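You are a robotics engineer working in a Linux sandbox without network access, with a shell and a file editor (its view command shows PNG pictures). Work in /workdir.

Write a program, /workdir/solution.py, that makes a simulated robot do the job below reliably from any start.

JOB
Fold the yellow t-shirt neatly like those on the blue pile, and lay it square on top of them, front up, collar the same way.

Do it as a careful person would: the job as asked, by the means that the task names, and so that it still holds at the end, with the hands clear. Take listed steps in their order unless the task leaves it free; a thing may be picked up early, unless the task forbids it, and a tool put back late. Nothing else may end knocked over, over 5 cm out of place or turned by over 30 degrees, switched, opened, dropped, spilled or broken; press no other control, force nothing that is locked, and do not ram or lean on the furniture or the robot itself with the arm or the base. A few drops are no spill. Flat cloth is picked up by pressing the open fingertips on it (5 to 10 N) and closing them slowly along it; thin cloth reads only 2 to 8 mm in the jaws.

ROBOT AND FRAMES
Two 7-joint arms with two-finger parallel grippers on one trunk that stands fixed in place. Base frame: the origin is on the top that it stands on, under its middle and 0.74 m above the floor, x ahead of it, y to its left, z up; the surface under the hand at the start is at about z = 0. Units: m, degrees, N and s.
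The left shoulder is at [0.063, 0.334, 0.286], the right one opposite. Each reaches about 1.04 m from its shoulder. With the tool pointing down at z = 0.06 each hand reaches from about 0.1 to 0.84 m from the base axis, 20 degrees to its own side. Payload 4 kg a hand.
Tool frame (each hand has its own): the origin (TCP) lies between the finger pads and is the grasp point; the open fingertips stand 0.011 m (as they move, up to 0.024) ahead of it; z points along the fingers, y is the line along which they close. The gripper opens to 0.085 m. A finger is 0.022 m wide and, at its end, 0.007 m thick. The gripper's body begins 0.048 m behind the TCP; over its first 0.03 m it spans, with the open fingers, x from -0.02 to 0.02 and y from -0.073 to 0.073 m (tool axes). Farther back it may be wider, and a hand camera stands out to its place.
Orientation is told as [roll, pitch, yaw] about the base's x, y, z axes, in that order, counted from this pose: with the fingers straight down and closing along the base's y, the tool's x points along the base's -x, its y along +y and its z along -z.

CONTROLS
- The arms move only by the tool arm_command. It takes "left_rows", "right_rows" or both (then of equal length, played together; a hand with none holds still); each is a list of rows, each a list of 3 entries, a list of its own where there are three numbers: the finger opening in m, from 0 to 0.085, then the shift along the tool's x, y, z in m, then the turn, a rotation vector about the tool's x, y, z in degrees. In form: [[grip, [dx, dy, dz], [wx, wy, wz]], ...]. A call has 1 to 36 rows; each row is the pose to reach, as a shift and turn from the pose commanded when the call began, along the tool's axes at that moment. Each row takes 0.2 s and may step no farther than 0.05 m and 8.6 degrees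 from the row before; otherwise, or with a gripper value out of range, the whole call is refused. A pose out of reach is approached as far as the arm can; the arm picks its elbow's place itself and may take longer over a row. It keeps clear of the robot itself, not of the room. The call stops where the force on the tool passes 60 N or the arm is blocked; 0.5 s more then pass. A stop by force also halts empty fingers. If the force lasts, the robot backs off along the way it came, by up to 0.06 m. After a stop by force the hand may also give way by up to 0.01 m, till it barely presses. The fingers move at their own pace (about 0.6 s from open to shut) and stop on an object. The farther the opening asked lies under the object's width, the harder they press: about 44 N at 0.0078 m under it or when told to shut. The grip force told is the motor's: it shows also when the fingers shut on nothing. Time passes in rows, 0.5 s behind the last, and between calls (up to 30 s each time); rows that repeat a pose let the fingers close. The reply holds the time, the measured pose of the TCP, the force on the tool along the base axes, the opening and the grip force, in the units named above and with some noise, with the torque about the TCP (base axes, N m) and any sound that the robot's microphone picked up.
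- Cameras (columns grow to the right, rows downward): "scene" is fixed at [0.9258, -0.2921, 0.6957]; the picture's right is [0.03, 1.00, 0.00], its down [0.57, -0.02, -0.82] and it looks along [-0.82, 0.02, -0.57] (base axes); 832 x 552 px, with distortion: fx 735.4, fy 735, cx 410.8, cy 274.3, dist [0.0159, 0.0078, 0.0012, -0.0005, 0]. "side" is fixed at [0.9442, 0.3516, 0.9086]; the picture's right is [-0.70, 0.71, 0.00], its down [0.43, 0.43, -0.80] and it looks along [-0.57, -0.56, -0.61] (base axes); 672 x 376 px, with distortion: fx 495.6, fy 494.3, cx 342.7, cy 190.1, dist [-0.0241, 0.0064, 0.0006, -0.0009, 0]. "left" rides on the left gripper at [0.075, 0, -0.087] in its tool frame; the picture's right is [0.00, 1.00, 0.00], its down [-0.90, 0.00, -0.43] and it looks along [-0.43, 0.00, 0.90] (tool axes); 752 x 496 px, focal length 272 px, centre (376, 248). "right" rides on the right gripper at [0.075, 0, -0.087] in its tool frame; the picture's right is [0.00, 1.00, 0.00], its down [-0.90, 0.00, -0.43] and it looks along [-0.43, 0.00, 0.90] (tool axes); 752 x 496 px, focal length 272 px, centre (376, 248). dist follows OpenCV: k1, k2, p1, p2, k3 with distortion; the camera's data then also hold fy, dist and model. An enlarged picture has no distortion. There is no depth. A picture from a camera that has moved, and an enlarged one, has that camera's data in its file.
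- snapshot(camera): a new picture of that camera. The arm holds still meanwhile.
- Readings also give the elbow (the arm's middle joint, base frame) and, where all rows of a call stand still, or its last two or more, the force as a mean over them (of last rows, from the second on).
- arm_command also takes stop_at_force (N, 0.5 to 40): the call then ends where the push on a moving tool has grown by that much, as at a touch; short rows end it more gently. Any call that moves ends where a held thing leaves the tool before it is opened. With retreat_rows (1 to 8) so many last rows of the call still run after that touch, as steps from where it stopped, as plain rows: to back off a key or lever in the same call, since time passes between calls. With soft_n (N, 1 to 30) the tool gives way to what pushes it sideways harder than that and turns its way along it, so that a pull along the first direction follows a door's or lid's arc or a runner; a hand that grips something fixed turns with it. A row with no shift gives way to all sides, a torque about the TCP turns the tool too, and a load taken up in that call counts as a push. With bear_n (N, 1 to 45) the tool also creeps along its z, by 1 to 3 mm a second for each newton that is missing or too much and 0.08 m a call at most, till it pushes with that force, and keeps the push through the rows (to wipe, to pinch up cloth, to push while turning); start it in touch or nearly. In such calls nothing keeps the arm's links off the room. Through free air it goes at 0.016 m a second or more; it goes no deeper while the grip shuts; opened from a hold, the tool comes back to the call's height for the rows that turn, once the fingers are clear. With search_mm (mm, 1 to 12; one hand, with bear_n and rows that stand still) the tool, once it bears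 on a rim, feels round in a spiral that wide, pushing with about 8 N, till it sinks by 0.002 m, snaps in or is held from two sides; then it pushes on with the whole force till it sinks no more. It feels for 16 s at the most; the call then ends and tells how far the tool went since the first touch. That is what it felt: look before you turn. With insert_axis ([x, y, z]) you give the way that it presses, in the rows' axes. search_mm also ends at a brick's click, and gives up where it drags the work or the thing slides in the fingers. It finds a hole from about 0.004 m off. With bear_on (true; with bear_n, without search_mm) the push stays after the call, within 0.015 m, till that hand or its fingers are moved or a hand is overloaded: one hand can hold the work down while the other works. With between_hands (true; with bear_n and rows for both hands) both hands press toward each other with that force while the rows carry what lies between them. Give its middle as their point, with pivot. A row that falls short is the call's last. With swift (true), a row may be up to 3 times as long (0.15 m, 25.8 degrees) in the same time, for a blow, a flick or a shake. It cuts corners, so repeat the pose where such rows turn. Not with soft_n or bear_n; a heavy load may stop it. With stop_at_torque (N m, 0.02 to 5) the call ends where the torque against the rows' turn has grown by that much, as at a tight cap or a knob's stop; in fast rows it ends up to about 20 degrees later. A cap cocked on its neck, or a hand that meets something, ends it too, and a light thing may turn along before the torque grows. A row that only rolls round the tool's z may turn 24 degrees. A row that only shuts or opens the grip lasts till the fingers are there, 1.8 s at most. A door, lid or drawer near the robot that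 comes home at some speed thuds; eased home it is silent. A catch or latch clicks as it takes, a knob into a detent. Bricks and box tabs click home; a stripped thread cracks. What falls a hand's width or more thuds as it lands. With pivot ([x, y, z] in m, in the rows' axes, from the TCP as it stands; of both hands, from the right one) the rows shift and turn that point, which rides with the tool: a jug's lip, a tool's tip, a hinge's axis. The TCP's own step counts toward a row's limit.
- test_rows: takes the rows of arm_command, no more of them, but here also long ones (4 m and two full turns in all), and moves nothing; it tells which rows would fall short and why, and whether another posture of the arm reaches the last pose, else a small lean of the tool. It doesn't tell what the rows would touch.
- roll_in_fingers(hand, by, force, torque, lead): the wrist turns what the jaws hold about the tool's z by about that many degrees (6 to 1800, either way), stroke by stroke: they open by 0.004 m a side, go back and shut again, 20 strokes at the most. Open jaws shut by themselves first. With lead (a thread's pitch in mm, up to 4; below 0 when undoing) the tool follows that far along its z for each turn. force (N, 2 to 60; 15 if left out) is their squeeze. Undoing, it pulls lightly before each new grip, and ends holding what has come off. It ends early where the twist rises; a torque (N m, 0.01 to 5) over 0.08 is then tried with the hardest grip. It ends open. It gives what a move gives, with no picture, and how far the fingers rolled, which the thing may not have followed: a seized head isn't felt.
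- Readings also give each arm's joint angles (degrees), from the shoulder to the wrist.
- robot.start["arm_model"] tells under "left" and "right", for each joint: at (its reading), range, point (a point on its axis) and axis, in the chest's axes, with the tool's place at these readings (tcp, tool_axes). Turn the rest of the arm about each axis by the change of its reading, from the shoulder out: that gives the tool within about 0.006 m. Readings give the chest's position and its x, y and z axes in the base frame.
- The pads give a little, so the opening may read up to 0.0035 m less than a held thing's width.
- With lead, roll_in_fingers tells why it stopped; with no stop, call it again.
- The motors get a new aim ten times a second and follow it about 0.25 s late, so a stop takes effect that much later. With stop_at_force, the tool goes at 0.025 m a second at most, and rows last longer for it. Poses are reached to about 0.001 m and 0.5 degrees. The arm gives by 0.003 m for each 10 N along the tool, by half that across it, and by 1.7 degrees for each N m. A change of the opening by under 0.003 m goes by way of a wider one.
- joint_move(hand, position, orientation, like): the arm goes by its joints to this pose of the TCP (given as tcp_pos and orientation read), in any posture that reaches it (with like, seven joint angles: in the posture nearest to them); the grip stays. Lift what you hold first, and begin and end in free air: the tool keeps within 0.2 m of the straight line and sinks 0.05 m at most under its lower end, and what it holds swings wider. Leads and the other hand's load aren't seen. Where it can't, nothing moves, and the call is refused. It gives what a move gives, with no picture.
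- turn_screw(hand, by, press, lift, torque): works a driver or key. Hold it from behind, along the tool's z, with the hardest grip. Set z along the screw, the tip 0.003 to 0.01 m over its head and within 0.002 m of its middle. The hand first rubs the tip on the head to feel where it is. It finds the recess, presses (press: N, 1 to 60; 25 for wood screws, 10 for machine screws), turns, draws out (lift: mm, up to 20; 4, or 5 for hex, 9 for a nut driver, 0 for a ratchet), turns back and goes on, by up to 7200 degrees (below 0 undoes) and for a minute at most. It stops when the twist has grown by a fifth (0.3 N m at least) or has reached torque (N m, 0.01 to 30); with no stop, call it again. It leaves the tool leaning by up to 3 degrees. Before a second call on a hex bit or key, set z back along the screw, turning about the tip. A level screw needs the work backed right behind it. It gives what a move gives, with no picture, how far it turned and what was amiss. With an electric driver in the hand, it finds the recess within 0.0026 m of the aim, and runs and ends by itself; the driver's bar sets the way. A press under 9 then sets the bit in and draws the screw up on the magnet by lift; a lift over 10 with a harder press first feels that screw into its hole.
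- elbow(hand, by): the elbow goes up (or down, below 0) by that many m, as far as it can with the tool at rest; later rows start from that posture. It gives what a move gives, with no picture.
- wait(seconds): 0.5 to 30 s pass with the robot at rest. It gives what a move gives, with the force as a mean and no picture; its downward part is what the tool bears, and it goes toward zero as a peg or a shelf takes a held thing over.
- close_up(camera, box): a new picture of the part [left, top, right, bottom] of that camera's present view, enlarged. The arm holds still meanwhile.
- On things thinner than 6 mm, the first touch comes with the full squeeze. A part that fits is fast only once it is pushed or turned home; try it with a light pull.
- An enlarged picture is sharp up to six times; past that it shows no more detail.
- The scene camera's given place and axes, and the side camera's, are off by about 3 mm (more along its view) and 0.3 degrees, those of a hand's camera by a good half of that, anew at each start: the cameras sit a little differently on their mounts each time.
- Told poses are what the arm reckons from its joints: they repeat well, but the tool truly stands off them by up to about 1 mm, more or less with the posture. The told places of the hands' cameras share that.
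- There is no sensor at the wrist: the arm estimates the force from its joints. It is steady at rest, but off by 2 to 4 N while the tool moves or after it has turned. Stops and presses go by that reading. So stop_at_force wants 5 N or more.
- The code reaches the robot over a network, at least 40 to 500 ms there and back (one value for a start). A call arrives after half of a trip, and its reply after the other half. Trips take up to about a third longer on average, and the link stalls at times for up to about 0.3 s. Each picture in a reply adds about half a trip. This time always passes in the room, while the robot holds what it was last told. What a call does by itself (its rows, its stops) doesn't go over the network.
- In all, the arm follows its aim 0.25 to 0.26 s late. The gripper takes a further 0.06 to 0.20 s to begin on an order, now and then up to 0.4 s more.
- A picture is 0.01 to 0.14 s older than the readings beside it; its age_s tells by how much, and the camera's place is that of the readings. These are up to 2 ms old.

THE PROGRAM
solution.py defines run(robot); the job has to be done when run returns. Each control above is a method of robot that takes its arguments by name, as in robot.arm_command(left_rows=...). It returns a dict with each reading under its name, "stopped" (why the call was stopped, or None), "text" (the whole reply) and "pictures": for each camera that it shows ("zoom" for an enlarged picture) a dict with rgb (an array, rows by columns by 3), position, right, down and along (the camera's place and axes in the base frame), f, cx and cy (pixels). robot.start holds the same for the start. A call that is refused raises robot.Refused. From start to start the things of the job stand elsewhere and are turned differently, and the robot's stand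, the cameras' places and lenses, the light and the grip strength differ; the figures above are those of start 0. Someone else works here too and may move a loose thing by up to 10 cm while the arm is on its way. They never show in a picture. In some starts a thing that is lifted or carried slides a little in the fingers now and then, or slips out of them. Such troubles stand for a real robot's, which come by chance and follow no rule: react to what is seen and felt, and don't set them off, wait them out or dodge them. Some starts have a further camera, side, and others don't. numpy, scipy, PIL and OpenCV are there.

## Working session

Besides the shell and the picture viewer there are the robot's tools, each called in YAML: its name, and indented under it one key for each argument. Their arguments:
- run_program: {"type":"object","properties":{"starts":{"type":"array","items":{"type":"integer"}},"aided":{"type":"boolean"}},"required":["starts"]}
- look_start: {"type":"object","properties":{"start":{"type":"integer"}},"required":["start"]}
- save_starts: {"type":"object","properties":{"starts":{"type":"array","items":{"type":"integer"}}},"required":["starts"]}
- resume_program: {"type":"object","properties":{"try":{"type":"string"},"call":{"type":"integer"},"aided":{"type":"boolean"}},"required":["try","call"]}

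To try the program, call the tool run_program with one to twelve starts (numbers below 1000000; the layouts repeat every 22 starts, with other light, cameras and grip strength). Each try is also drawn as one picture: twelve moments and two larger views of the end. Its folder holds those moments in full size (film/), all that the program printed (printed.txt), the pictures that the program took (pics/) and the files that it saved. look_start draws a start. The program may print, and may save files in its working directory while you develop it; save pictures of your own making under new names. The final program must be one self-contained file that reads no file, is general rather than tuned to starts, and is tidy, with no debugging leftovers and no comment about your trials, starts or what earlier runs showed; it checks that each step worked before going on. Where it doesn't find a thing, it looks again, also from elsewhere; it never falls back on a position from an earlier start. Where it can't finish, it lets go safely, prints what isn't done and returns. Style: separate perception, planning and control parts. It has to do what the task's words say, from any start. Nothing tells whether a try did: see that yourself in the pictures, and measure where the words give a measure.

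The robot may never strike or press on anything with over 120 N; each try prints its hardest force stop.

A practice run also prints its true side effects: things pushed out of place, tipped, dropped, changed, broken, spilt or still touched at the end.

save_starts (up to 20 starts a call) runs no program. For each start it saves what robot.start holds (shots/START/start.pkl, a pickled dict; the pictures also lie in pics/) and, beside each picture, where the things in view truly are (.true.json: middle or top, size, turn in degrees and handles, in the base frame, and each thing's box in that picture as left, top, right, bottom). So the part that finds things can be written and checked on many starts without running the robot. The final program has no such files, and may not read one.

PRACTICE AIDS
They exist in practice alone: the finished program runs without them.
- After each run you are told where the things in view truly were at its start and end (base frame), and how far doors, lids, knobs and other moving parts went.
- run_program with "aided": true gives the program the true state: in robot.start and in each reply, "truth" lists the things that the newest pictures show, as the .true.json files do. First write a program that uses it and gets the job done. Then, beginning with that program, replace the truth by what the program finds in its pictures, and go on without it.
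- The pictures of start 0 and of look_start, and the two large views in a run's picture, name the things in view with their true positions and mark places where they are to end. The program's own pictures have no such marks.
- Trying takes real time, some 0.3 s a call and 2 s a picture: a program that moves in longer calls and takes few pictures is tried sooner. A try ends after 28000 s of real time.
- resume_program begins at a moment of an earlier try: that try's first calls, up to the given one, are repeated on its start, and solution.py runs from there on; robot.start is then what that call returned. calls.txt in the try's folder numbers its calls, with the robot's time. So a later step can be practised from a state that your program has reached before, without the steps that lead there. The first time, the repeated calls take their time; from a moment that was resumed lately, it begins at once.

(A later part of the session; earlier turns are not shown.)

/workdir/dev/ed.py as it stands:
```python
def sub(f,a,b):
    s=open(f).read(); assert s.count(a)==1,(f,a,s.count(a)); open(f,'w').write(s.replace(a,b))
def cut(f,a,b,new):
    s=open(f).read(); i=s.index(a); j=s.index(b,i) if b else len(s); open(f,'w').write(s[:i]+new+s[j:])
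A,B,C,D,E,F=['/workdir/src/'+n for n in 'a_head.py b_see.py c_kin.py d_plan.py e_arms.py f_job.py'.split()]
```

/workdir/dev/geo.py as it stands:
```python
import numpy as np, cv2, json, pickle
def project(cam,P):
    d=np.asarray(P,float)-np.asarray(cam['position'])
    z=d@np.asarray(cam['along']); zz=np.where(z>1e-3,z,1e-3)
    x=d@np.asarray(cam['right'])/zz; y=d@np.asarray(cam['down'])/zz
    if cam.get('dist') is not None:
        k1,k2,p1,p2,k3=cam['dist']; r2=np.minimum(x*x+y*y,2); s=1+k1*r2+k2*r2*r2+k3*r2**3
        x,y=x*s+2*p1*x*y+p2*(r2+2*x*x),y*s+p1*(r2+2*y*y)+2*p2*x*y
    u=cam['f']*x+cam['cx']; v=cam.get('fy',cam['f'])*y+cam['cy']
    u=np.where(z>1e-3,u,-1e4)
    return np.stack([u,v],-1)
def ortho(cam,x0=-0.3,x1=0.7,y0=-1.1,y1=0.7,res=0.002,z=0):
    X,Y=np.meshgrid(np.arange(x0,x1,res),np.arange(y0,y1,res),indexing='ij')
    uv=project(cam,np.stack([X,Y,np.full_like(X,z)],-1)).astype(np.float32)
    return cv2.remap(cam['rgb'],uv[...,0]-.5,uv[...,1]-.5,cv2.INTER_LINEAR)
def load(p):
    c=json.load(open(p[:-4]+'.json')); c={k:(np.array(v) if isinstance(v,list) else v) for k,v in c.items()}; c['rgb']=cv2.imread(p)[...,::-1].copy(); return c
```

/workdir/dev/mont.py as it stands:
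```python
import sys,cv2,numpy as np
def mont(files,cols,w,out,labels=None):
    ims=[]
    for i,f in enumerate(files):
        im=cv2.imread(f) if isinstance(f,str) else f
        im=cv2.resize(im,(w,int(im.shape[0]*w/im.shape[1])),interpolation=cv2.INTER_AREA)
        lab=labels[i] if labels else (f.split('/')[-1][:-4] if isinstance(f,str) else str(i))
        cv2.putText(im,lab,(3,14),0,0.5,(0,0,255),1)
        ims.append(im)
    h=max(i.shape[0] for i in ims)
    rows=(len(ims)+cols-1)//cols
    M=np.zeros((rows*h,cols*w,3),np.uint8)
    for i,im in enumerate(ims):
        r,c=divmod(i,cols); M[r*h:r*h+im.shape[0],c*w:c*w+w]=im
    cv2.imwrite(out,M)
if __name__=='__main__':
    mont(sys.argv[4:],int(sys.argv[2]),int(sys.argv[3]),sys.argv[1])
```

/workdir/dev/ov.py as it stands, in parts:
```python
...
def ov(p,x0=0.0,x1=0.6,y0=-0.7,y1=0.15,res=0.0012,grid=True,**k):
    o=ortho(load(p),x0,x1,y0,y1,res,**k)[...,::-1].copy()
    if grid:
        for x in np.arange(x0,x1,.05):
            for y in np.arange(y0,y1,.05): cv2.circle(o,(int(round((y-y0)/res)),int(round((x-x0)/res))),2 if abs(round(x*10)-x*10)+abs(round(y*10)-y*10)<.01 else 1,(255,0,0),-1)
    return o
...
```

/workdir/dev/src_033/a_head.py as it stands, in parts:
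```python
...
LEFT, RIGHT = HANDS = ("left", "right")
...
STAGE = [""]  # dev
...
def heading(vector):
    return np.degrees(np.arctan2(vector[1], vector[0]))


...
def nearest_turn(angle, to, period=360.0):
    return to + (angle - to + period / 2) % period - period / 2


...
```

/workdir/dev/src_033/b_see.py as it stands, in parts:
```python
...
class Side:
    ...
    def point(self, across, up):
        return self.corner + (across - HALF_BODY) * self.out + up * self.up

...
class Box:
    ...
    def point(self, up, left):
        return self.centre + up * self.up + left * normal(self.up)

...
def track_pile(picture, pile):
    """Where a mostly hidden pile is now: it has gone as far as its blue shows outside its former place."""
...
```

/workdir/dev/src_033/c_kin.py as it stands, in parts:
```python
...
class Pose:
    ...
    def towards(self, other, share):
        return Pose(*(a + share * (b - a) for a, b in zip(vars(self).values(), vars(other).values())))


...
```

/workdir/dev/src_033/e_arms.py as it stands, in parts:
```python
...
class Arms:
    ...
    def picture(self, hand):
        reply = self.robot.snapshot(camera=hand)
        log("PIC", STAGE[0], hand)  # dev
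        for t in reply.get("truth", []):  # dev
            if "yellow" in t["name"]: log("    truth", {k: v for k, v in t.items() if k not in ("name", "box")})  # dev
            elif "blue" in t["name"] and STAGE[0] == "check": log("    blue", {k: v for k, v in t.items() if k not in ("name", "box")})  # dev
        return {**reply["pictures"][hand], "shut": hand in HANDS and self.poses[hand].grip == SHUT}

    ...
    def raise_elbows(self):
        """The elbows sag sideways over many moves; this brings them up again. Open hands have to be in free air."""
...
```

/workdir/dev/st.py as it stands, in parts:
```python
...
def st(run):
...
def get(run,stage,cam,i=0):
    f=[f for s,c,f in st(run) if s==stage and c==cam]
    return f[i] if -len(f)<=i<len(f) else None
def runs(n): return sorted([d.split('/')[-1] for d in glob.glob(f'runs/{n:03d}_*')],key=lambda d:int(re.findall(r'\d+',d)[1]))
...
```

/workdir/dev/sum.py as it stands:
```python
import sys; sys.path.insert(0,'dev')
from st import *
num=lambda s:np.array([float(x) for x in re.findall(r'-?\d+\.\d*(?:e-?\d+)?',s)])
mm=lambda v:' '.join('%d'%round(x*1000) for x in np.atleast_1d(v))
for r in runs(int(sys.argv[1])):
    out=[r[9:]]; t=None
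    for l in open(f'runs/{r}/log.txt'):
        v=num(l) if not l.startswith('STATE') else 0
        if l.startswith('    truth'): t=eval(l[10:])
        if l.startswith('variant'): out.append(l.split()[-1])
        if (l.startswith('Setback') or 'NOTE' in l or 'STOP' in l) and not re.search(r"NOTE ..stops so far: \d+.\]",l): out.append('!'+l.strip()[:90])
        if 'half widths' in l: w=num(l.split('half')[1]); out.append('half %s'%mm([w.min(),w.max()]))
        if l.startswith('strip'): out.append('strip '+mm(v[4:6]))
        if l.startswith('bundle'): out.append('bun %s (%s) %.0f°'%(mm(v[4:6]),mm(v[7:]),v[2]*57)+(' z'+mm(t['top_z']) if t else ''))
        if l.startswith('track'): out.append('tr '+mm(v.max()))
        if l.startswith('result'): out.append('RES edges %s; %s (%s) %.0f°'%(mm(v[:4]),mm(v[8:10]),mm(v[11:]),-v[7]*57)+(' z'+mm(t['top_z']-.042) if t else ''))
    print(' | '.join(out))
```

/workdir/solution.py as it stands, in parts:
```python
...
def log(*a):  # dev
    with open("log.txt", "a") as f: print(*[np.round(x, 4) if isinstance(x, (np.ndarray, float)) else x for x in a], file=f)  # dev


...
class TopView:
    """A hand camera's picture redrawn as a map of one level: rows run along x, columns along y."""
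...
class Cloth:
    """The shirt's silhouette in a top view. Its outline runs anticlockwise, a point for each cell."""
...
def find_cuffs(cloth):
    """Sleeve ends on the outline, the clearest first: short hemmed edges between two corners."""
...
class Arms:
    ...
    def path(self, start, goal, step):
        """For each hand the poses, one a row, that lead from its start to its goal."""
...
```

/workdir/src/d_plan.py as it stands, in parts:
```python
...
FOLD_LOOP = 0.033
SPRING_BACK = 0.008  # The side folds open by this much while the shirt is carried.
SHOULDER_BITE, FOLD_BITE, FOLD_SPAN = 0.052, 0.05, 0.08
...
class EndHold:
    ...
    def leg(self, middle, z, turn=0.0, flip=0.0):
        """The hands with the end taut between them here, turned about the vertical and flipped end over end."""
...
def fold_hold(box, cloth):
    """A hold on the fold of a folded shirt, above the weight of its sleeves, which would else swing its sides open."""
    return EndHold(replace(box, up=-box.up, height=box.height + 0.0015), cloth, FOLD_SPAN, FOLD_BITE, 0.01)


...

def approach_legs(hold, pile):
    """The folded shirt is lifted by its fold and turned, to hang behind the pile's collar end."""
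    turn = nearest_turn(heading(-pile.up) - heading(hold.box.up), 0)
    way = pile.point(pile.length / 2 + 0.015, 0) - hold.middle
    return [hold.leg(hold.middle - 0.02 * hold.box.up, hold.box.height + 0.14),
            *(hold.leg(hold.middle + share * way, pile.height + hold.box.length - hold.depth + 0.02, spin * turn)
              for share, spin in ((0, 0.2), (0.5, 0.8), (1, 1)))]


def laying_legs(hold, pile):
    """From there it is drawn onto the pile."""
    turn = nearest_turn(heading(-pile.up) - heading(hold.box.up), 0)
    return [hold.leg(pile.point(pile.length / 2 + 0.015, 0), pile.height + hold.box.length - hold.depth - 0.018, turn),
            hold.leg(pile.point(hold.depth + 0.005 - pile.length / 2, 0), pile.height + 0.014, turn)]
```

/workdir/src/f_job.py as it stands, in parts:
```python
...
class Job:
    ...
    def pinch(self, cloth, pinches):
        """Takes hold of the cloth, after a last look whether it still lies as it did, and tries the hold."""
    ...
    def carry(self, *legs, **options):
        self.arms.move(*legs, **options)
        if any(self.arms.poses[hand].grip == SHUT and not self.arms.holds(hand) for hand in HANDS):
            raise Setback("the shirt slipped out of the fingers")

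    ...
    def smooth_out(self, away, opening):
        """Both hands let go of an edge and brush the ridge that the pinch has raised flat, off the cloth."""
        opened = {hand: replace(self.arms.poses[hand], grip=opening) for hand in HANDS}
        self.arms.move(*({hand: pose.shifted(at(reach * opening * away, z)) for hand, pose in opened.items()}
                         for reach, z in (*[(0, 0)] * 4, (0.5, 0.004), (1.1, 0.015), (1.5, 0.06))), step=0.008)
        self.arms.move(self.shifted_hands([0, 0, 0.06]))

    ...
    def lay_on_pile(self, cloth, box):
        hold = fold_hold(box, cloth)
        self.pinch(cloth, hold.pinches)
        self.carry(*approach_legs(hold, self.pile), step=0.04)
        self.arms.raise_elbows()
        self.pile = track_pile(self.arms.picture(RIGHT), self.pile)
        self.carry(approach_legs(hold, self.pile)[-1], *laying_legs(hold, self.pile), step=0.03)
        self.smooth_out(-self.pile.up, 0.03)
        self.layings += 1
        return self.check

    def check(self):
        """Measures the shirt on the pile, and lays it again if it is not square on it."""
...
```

View /workdir/dev/m2.png

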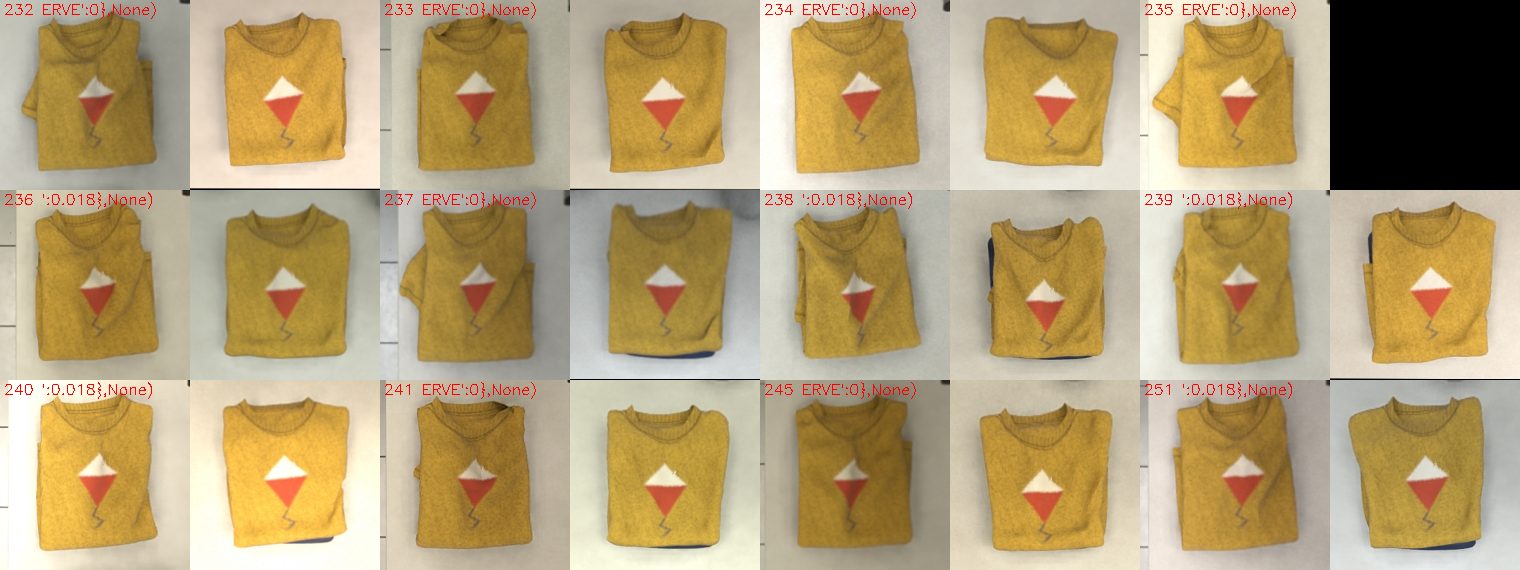

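View /workdir/dev/m.png

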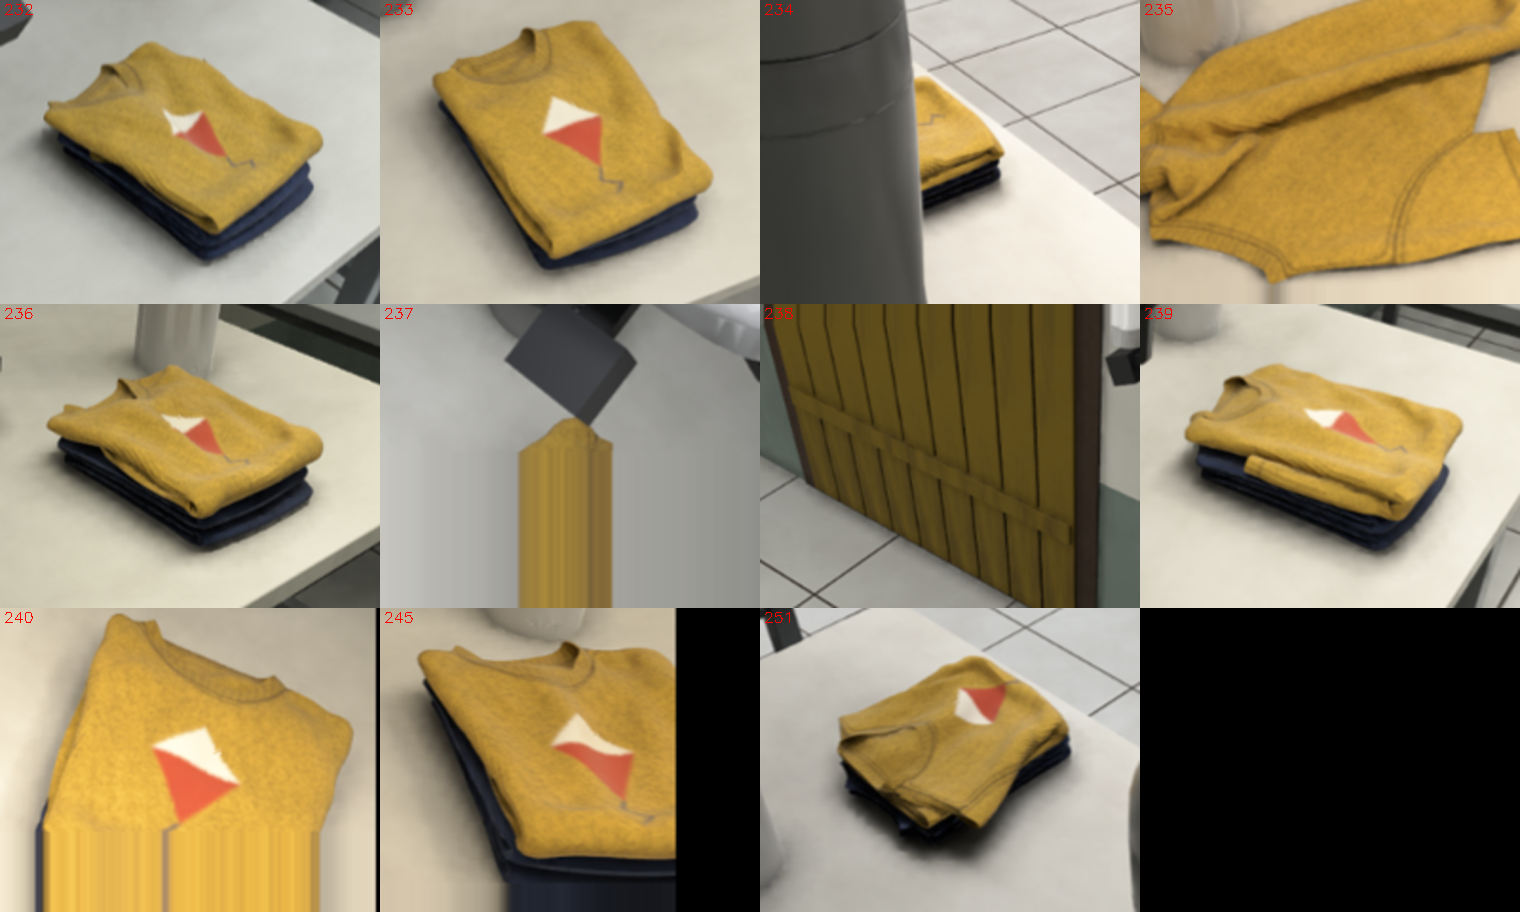

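```bash
cd /workdir && cp -r src dev/src_040 && cat dev/st.py dev/ov.py | head -70; grep -n "out of reach" -B3 runs/040_start23[26]/log.txt | cut -c1-190 | head -20; cat > dev/hem.py <<'EOF'
import sys; sys.path.insert(0,'dev')
from st import *
import solution as S
S.log=lambda *a:None
ims=[];lab=[]
for r in sys.argv[1:]:
  for r in (runs(int(r)) if r.isdigit() else [r]):
    L=open(f'runs/{r}/log.txt').read()
    states=[eval(s) for s in re.findall(r'===== take_hem\nSTATE (.*)',L)]
    hems=re.findall(r'\nhem (.*)',L)
    fs=[];prev=None
    it=iter(st(r))
    first=False
    for l in L.splitlines():
        if l.startswith('===== take_hem'): first=True
        if l.startswith('PIC'):
            s,c,f=next(it)
            if first: fs.append(f); first=False
    for f,s,h in zip(fs,states,hems):
        if h!='None': continue
        im=ov(f,0.0,0.6,-0.7,0.25,res=.002,z=.004,grid=False); P=lambda p:(int((p[1]+.7)/.002),int(p[0]/.002))
        c=S.Cloth(S.TopView(load(f)),s['edge'])
        for k in S.find_cuffs(c):
            cv2.arrowedLine(im,P(k.tip),P(k.tip+.09*k.along),(255,0,0),1); cv2.putText(im,'%.1f'%k.score,P(k.tip),0,.5,(255,0,0),1)
        if 'poses' in s: cv2.circle(im,P(s['poses']['left'][0]),4,(0,0,255),-1)
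        ims.append(im); lab.append(r)
mont(ims,3 if len(ims)<10 else 4,475 if len(ims)<10 else 380,'dev/m.png',lab)
EOF
python3 dev/hem.py 040_start235 037_start229 024_start150 019_start116 019_start119
```

```text
"""stage pictures: st(run) -> list of (stage, cam, file)"""
import sys,re,glob,json; sys.path.insert(0,'/workdir/dev'); sys.path.insert(0,'/workdir')
from ov import *
def st(run):
    calls=[l.split() for l in open(f'runs/{run}/calls.txt')]
    times=[float(c[1]) for c in calls if c[3]=='snapshot']
    files=[f for f in sorted(glob.glob(f'runs/{run}/pics/*.png')) if '/000_' not in f]
    L=open(f'runs/{run}/log.txt').read()
    m=re.findall(r'PIC (\w+)',L)
    if glob.glob(f'runs/{run}/x_*'): m=re.findall(r'PIC (\w+) (?:left|right)',L); files=[f for f in files if f.endswith(('left.png','right.png'))]
    if not m:
        marks=[(float(t),s) for s,t in re.findall(r'\[(\w+)[^\]]*\] t=([\d.]+)',L)]
        m=[[s for t0,s in marks if t0<=t][-1] for t in times]
    return [(s,f.split('_')[-1][:-4],f) for s,f in zip(m,files)]
def get(run,stage,cam,i=0):
    f=[f for s,c,f in st(run) if s==stage and c==cam]
    return f[i] if -len(f)<=i<len(f) else None
def runs(n): return sorted([d.split('/')[-1] for d in glob.glob(f'runs/{n:03d}_*')],key=lambda d:int(re.findall(r'\d+',d)[1]))
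def show(n,items,box,cols,w,out='dev/m.png',only=None):
    ims=[];lab=[]
    for r in runs(n):
        if only and int(re.findall(r'\d+',r)[1]) not in only: continue
        for it in items:
            f=get(r,*it)
            if f: ims.append(ov(f,*box,res=(box[3]-box[2])/w) if box and it[1] in('left','right') else cv2.imread(f)); lab.append(r[9:]+' '+f.split('/')[-1][:5])
    mont(ims,cols,w,out,lab)
import sys;sys.path.insert(0,'dev')
from geo import *
from mont import mont
import glob
def ov(p,x0=0.0,x1=0.6,y0=-0.7,y1=0.15,res=0.0012,grid=True,**k):
    o=ortho(load(p),x0,x1,y0,y1,res,**k)[...,::-1].copy()
    if grid:
        for x in np.arange(x0,x1,.05):
            for y in np.arange(y0,y1,.05): cv2.circle(o,(int(round((y-y0)/res)),int(round((x-x0)/res))),2 if abs(round(x*10)-x*10)+abs(round(y*10)-y*10)<.01 else 1,(255,0,0),-1)
    return o
def pics(run,cam): return sorted(glob.glob(f'runs/{run}/pics/*_{cam}.png'))
runs/040_start232/log.txt-203-[work/pick_up/lay_on_pile/raise_elbows elbow left] t=143.3 wall=1248
runs/040_start232/log.txt-204-    l [0.212 0.121 0.283] yaw 92 [-11. -20.] F [-2.4, -4.7, -3.3] gap 0.008 21.9 q [ 77 -11  44 123 -17  64  62] err 0.0012
runs/040_start232/log.txt-205-    r [0.22  0.023 0.283] yaw 92 [-13.  20.] F [0.6, 4.6, -1.6] gap 0.0088 23.3 q [  25    9  -25  108  -22   59 -127] err 0.0017
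runs/040_start232/log.txt:206:    NOTE ['left hand out of reach, approached as far as the arm can: row 1']
--
runs/040_start236/log.txt-203-[work/pick_up/lay_on_pile/raise_elbows elbow left] t=147.9 wall=1414
runs/040_start236/log.txt-204-    l [0.128 0.174 0.281] yaw 91 [-28. -20.] F [0.3, -2.4, 3.2] gap 0.0084 27.2 q [ 44  -8  26 129 -24  81  79] err 0.0009
runs/040_start236/log.txt-205-    r [0.13  0.075 0.281] yaw 91 [-29.  20.] F [-3.4, 7.7, -2.6] gap 0.0081 9.4 q [  21   20  -44  105  -26   59 -138] err 0.0013
runs/040_start236/log.txt:206:    NOTE ['left hand out of reach, approached as far as the arm can: row 1']
runs/040_start236/log.txt-207-[work/pick_up/lay_on_pile/raise_elbows elbow right] t=149.2 wall=1437
runs/040_start236/log.txt-208-    l [0.128 0.174 0.281] yaw 91 [-28. -20.] F [0.0, -2.9, 4.0] gap 0.0084 27.3 q [ 44  -8  26 129 -24  81  79] err 0.0007
runs/040_start236/log.txt-209-    r [0.13  0.075 0.281] yaw 91 [-29.  20.] F [-5.4, 8.5, -2.4] gap 0.0081 8.6 q [  28   17  -33  106  -30   60 -134] err 0.0013
runs/040_start236/log.txt:210:    NOTE ['right hand out of reach, approached as far as the arm can: row 1']
```

View /workdir/dev/m.png

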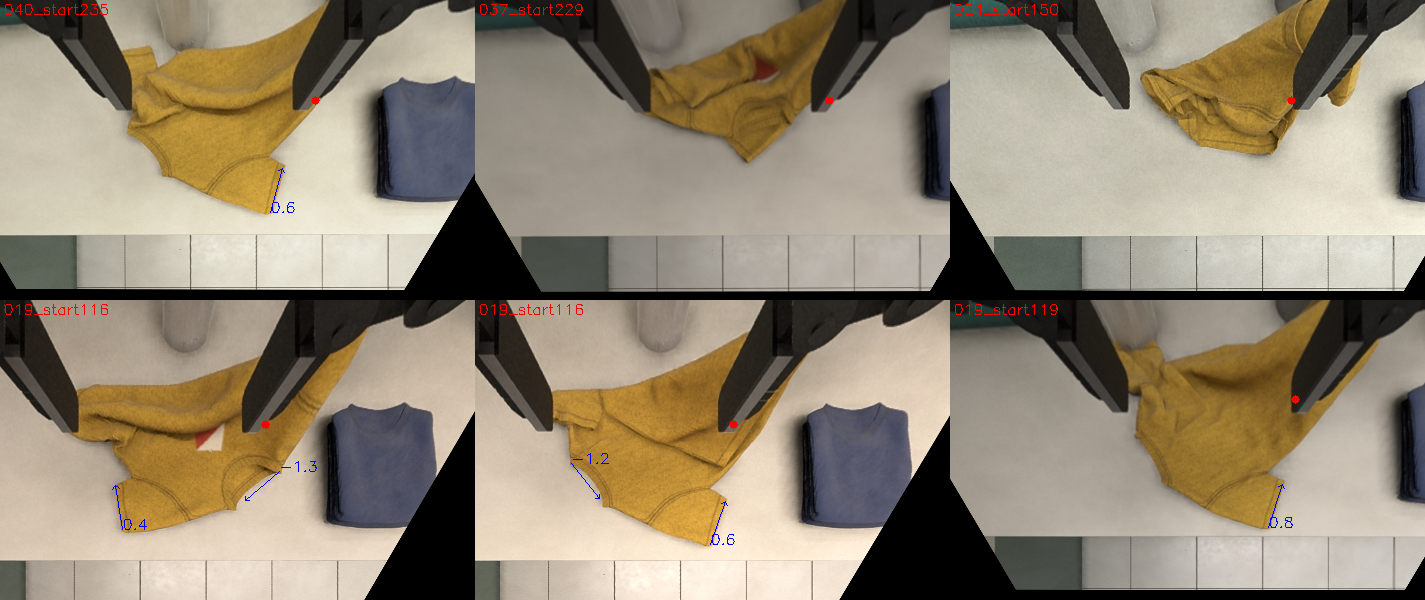

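```bash
cd /workdir && for n in 238 245 251 234 237 241; do echo == $n; grep -A2 "pick_up/lay_on_pile/\(carry\|raise\)" runs/040_start$n/log.txt | grep -v "^--" | cut -c1-150 | head -12; done; sed -n 1,400p runs/040_start251/calls.txt | tail -36 | head -14
```

```text
== 238
[work/pick_up/lay_on_pile/carry rows 19] t=139.6 wall=1244
    l [0.168 0.321 0.271] yaw 92 [-20. -20.] F [-5.0, -4.7, 0.3] gap 0.0088 21.7 q [ 78 -39  62 128   8  84  61] err 0.0009
    r [0.174 0.222 0.272] yaw 92 [-22.  20.] F [-3.2, 7.1, 0.7] gap 0.0075 12.1 q [  49   32  -24   80  -17   60 -149] err 0.0016
[work/pick_up/lay_on_pile/raise_elbows elbow left] t=142.4 wall=1288
    l [0.167 0.321 0.272] yaw 92 [-20. -20.] F [-3.9, -5.6, 0.4] gap 0.0088 21.2 q [ 33 -11  49 127  -6  84 103] err 0.0018
    r [0.174 0.222 0.272] yaw 92 [-22.  20.] F [-3.4, 7.3, 0.0] gap 0.0075 12.4 q [  48   32  -24   80  -17   60 -149] err 0.0017
[work/pick_up/lay_on_pile/carry rows 12] t=145.7 wall=1366
    l [0.368 0.329 0.079] yaw 92 [  1. -20.] F [-5.1, -4.2, 2.9] gap 0.0088 21.1 q [ 12  32  42 130 -54  50 159] err 0.0022
    r [0.375 0.23  0.079] yaw 92 [-1. 20.] F [-1.3, 6.2, 0.9] gap 0.0075 12.7 q [  48   49  -13   81   -5   35 -139] err 0.0022
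== 245
[work/pick_up/lay_on_pile/carry rows 21] t=154.5 wall=1410
    l [0.167 0.325 0.278] yaw 92 [-20. -20.] F [3.1, -1.5, -3.1] gap 0.0088 29.9 q [ 82 -44  60 126  10  87  54] err 0.0006
    r [0.172 0.226 0.279] yaw 92 [-22.  20.] F [-1.0, 6.4, -0.9] gap 0.0083 31.2 q [  50   32  -22   79  -18   62 -149] err 0.0031
[work/pick_up/lay_on_pile/raise_elbows elbow left] t=157.8 wall=1465
    l [0.167 0.325 0.278] yaw 92 [-20. -20.] F [3.8, -1.4, -2.8] gap 0.0088 30.4 q [ 81 -44  60 126   9  87  54] err 0.0006
    r [0.173 0.226 0.28 ] yaw 92 [-22.  20.] F [-0.5, 6.8, 0.2] gap 0.0083 30.5 q [  50   32  -22   79  -18   62 -149] err 0.0031
[work/pick_up/lay_on_pile/carry rows 12] t=165.4 wall=1577
    l [0.365 0.332 0.08 ] yaw 92 [  1. -20.] F [2.3, -0.5, -0.4] gap 0.0083 29.3 q [-18  28   2 128 -34  36 138] err 0.0023
    r [0.372 0.234 0.082] yaw 92 [-1. 20.] F [-0.9, 6.8, 0.8] gap 0.0081 30.3 q [  49   48  -11   81   -7   35 -138] err 0.0046
== 251
[work/pick_up/lay_on_pile/carry rows 21] t=141.8 wall=1292
    l [0.168 0.324 0.282] yaw 91 [-21. -20.] F [-1.6, -2.0, 0.8] gap 0.0076 14.7 q [ 88 -51  57 125  12  90  44] err 0.0012
    r [0.17  0.224 0.284] yaw 91 [-22.  20.] F [-0.2, 3.3, 2.4] gap 0.0068 22.4 q [  50   31  -24   79  -17   62 -151] err 0.0022
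[work/pick_up/lay_on_pile/raise_elbows elbow left] t=145.8 wall=1346
    l [0.169 0.324 0.282] yaw 91 [-21. -20.] F [-1.1, -2.5, 2.1] gap 0.0076 14.4 q [ 88 -50  57 125  12  90  44] err 0.0007
    r [0.17  0.224 0.283] yaw 91 [-22.  20.] F [3.1, 2.2, 1.1] gap 0.0068 23.0 q [  49   31  -24   79  -17   61 -151] err 0.0018
[work/pick_up/lay_on_pile/carry rows 12] t=153.5 wall=1483
    l [0.367 0.328 0.079] yaw 91 [  0. -20.] F [-2.5, -2.8, 3.9] gap 0.0076 15.4 q [-20  28  -2 128 -32  34 135] err 0.0014
    r [0.369 0.228 0.08 ] yaw 91 [-0. 20.] F [0.9, 3.7, 1.9] gap 0.0068 23.1 q [  48   48  -12   82   -5   34 -140] err 0.0032
== 234
[work/pick_up/lay_on_pile/carry rows 20] t=133.6 wall=1272
    l [0.212 0.272 0.289] yaw 92 [-12. -20.] F [-1.0, -7.8, -4.0] gap 0.0074 25.8 q [ 89 -43  54 125  11  78  44] err 0.0009
    r [0.218 0.174 0.29 ] yaw 92 [-13.  20.] F [0.3, 8.0, 0.5] gap 0.007 28.9 q [  42   25  -28   85  -10   59 -150] err 0.0030
[work/pick_up/lay_on_pile/raise_elbows elbow left] t=136.6 wall=1321
    l [0.211 0.27  0.29 ] yaw 92 [-12. -20.] F [-1.2, -6.4, -3.4] gap 0.0074 25.5 q [ 32 -14  35 124 -12  80  93] err 0.0026
    r [0.218 0.174 0.29 ] yaw 92 [-13.  20.] F [1.0, 7.7, 0.9] gap 0.007 29.1 q [  42   25  -28   86  -10   59 -150] err 0.0026
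[work/pick_up/lay_on_pile/carry rows 12] t=139.7 wall=1396
    l [0.412 0.277 0.079] yaw 92 [  1. -20.] F [-1.3, -4.7, -0.6] gap 0.0074 26.3 q [ 14  33  32 124 -53  48 146] err 0.0038
    r [0.418 0.181 0.079] yaw 92 [-1. 20.] F [-2.2, 2.6, 1.8] gap 0.0066 28.0 q [  37   49  -20   84    2   35 -138] err 0.0031
== 237
[work/pick_up/lay_on_pile/carry rows 21] t=153.3 wall=1357
    l [0.121 0.224 0.289] yaw 90 [-30. -20.] F [0.1, -4.3, -1.9] gap 0.0088 31.5 q [ 89 -29  60 130  -9  79  57] err 0.0015
    r [0.124 0.127 0.29 ] yaw 90 [-30.  20.] F [-4.5, 5.6, -0.5] gap 0.0073 34.8 q [  48   20  -14   98  -35   64 -136] err 0.0027
[work/pick_up/lay_on_pile/raise_elbows elbow left] t=156.5 wall=1409
    l [0.121 0.224 0.289] yaw 90 [-30. -20.] F [0.3, -5.3, -2.1] gap 0.0088 31.7 q [ 88 -28  60 130  -9  80  58] err 0.0014
    r [0.124 0.127 0.29 ] yaw 90 [-30.  20.] F [-3.7, 6.0, -2.5] gap 0.0073 34.4 q [  48   20  -14   98  -35   64 -136] err 0.0027
[work/pick_up/lay_on_pile/carry rows 12] t=160.2 wall=1484
    l [0.311 0.224 0.077] yaw 90 [  0. -20.] F [-5.2, -5.0, 5.1] gap 0.0088 29.8 q [137 -35 127 142  25  17  62] err 0.0046
    r [0.316 0.127 0.079] yaw 90 [-0. 20.] F [-2.7, 5.7, -1.3] gap 0.0073 34.8 q [  50   37   -5  107  -25   22 -121] err 0.0044
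== 241
[work/pick_up/lay_on_pile/carry rows 20] t=146.3 wall=1362
    l [0.172 0.274 0.279] yaw 91 [-20. -20.] F [1.3, -5.1, -0.6] gap 0.0087 23.7 q [ 85 -36  60 128   3  80  55] err 0.0006
    r [0.175 0.175 0.28 ] yaw 91 [-21.  20.] F [-0.2, 2.5, 0.1] gap 0.0077 18.3 q [  41   27  -30   88  -15   59 -149] err 0.0020
[work/pick_up/lay_on_pile/raise_elbows elbow left] t=150.2 wall=1435
    l [0.172 0.274 0.279] yaw 91 [-20. -20.] F [1.0, -5.1, -0.6] gap 0.0087 23.3 q [ 84 -36  60 128   3  80  56] err 0.0006
    r [0.175 0.175 0.28 ] yaw 91 [-21.  20.] F [-0.4, 2.5, 0.4] gap 0.0077 17.5 q [  41   27  -31   88  -16   58 -149] err 0.0019
[work/pick_up/lay_on_pile/carry rows 12] t=154.0 wall=1516
    l [0.366 0.278 0.078] yaw 91 [  0. -20.] F [-1.6, -5.2, 3.7] gap 0.0087 23.1 q [124 -45 117 132  40  32  54] err 0.0028
    r [0.37  0.181 0.08 ] yaw 91 [-0. 20.] F [-3.0, 4.1, 2.7] gap 0.0077 17.5 q [  42   45  -17   91   -1   30 -140] err 0.0042
60 132.5 s arm_command
61 132.6 s snapshot
62 135.7 s arm_command
63 136.7 s arm_command
64 141.8 s arm_command
65 145.8 s elbow
66 145.9 s snapshot
67 153.5 s arm_command
68 158.4 s arm_command
69 159.4 s arm_command
70 162.8 s arm_command
71 166.3 s joint_move
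72 166.4 s snapshot
73 171.4 s arm_command
```

```bash
cd /workdir && cat > dev/e5.py <<'EOF'
import sys; sys.path.insert(0,'dev')
from ed import *
cut(D,'def approach_legs',None,'''def approach_legs(hold, pile):
    """The folded shirt is lifted by its fold and turned, to hang over the pile."""
    turn = nearest_turn(heading(-pile.up) - heading(hold.box.up), 0)
    way = pile.point(0.05, 0) - hold.middle
    return [hold.leg(hold.middle - 0.02 * hold.box.up, hold.box.height + 0.14),
            *(hold.leg(hold.middle + share * way, pile.height + hold.box.length - hold.depth + 0.035, spin * turn)
              for share, spin in ((0, 0.2), (0.5, 0.8), (1, 1)))]


def laying_legs(hold, pile):
    """It is lowered behind the pile's collar end and drawn onto the pile; the last leg sets its fold down."""
    turn = nearest_turn(heading(-pile.up) - heading(hold.box.up), 0)
    behind, end, hang = pile.length / 2 + 0.015, hold.depth + 0.005 - pile.length / 2, hold.box.length - hold.depth
    way = [(behind, hang + 0.025), (behind, hang - 0.018), (end, 0.014)]
    way.insert(2, np.average(way[1:], axis=0, weights=(0.35, 0.65)))
    return [hold.leg(pile.point(up, 0), pile.height + z, turn) for up, z in way]
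''')
sub(F,'approach_legs(hold, self.pile)[-1], *laying_legs','*laying_legs')
sub(D,'SPRING_BACK = 0.008','SPRING_BACK = 0.012')
EOF
python3 dev/e5.py; cat > dev/exp.py <<'EOF'

def _lay(self, cloth, box):
    hold = fold_hold(box, cloth)
    self.pinch(cloth, hold.pinches)
    self.carry(*approach_legs(hold, self.pile), step=0.04)
    self.arms.raise_elbows()
    self.pile = track_pile(self.arms.picture(RIGHT), self.pile)
    legs = laying_legs(hold, self.pile)
    STAGE[0] = "mid"
    self.carry(*legs[:3], step=0.03); [self.arms.picture(h) for h in HANDS]
    self.carry(*legs[1::-1], step=0.03)
    self.carry(*legs[1:3], step=0.03); [self.arms.picture(h) for h in HANDS]
    self.carry({h: legs[2][h].towards(legs[3][h], .5) for h in HANDS}, step=0.03); [self.arms.picture(h) for h in HANDS]
    self.carry(legs[3], step=0.03); [self.arms.picture(h) for h in HANDS]
    self.smooth_out(-self.pile.up, 0.03)
    self.layings = 5; STAGE[0] = "check"
    with suppress(Setback): self.check()
Job.lay_on_pile = _lay
EOF
EXP=exp python3 build.py resume 040_start251 pick_up
```

```text
['54 123.0 s arm_command', '55 124.0 s arm_command', '56 127.4 s arm_command'] 124.0
1363 lines
```

resume_program:
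  try: "040_start251"
  call: 55
  aided: true

```text
start 251: the program ran to its end; ended at 177 s after 30 calls; force stops 0; side effects: none; picture: runs/041_start251/film.png
truly, at the start (base frame, m): yellow t-shirt middle [0.298, -0.066, 0.035], its own corners (two of the hem, then the upper outer ends) [[0.339, -0.044, 0.003], [0.298, -0.053, 0.001], [0.228, -0.017, 0.001], [0.355, -0.154, 0.001]], the middle of its top edge [0.254, -0.1, 0.006], 20% lying open
truly, at the end (base frame, m): yellow t-shirt middle [0.298, 0.273, 0.054], its own corners (two of the hem, then the upper outer ends) [[0.239, 0.24, 0.05], [0.239, 0.287, 0.058], [0.259, 0.278, 0.059], [0.218, 0.251, 0.047]], the middle of its top edge [0.175, 0.283, 0.04], 30% lying open; folded blue t-shirt middle [0.292, 0.275, 0.031], turned 91.0 degrees; folded blue t-shirt middle [0.293, 0.283, 0.01], turned 89.0 degrees
Done: the shirt lies folded on the pile.
```

```bash
cd /workdir; python3 dev/sum.py 41; grep -A1 "_lay/\(carry\|raise\)" runs/041_start251/log.txt | grep -v "^--" | cut -c1-150; python3 - <<'EOF'
import sys; sys.path.insert(0,'dev')
from st import *
r='041_start251'
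it=[(s,c,f) for s,c,f in st(r) if s in('mid','check')]
ims=[ov(f,.13,.45,.115,.435,res=.001,z=.052) for s,c,f in it]+[ov(get(r,'pick_up','right',-1),.13,.45,.115,.435,res=.001,z=.03)]
mont(ims,5,304,'dev/m.png',[s+c for s,c,f in it]+['over'])
EOF
```

```text
251 | ({'SWERVE':0.018},None) | bun 232 186 (9 1 0 0) 5° z40 | tr -3 | RES edges 6 -3 9 4; 224 194 (9 1 9 2) -0° z34
[work/pick_up/_lay/carry rows 20] t=141.7 wall=862
    l [0.242 0.324 0.298] yaw 91 [ -6. -20.] F [-2.6, -3.1, 0.9] gap 0.0076 27.4 q [ 88 -50  53 120  19  85  45] err 0.0005
[work/pick_up/_lay/raise_elbows elbow left] t=144.8 wall=893
    l [0.242 0.324 0.299] yaw 91 [ -6. -20.] F [-0.6, -2.9, 0.9] gap 0.0076 27.1 q [ 37 -15  49 120  -7  80 101] err 0.0020
[work/pick_up/_lay/carry rows 11] t=147.9 wall=932
    l [0.294 0.325 0.136] yaw 91 [  0. -20.] F [-1.7, -2.6, 1.7] gap 0.0076 27.0 q [ 23  17  57 138 -40  52 153] err 0.0010
[work/pick_up/_lay/carry rows 8] t=150.7 wall=969
    l [0.169 0.322 0.287] yaw 91 [-21. -20.] F [-1.3, -1.8, 0.3] gap 0.0076 27.2 q [ 37 -12  51 125  -5  88 101] err 0.0012
[work/pick_up/_lay/carry rows 8] t=152.9 wall=999
    l [0.294 0.325 0.137] yaw 91 [  0. -20.] F [-1.5, -2.8, 2.3] gap 0.0076 26.9 q [ 24  17  58 138 -40  52 154] err 0.0006
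[work/pick_up/_lay/carry rows 2] t=154.5 wall=1022
    l [0.331 0.325 0.107] yaw 91 [  0. -20.] F [-2.2, -3.2, 1.8] gap 0.0076 26.7 q [ 19  27  52 134 -50  53 160] err 0.0008
[work/pick_up/_lay/carry rows 2] t=156.0 wall=1045
    l [0.367 0.326 0.079] yaw 91 [  0. -20.] F [-3.3, -3.9, 3.9] gap 0.0076 27.1 q [ 16  35  48 130 -56  54 162] err 0.0012
```

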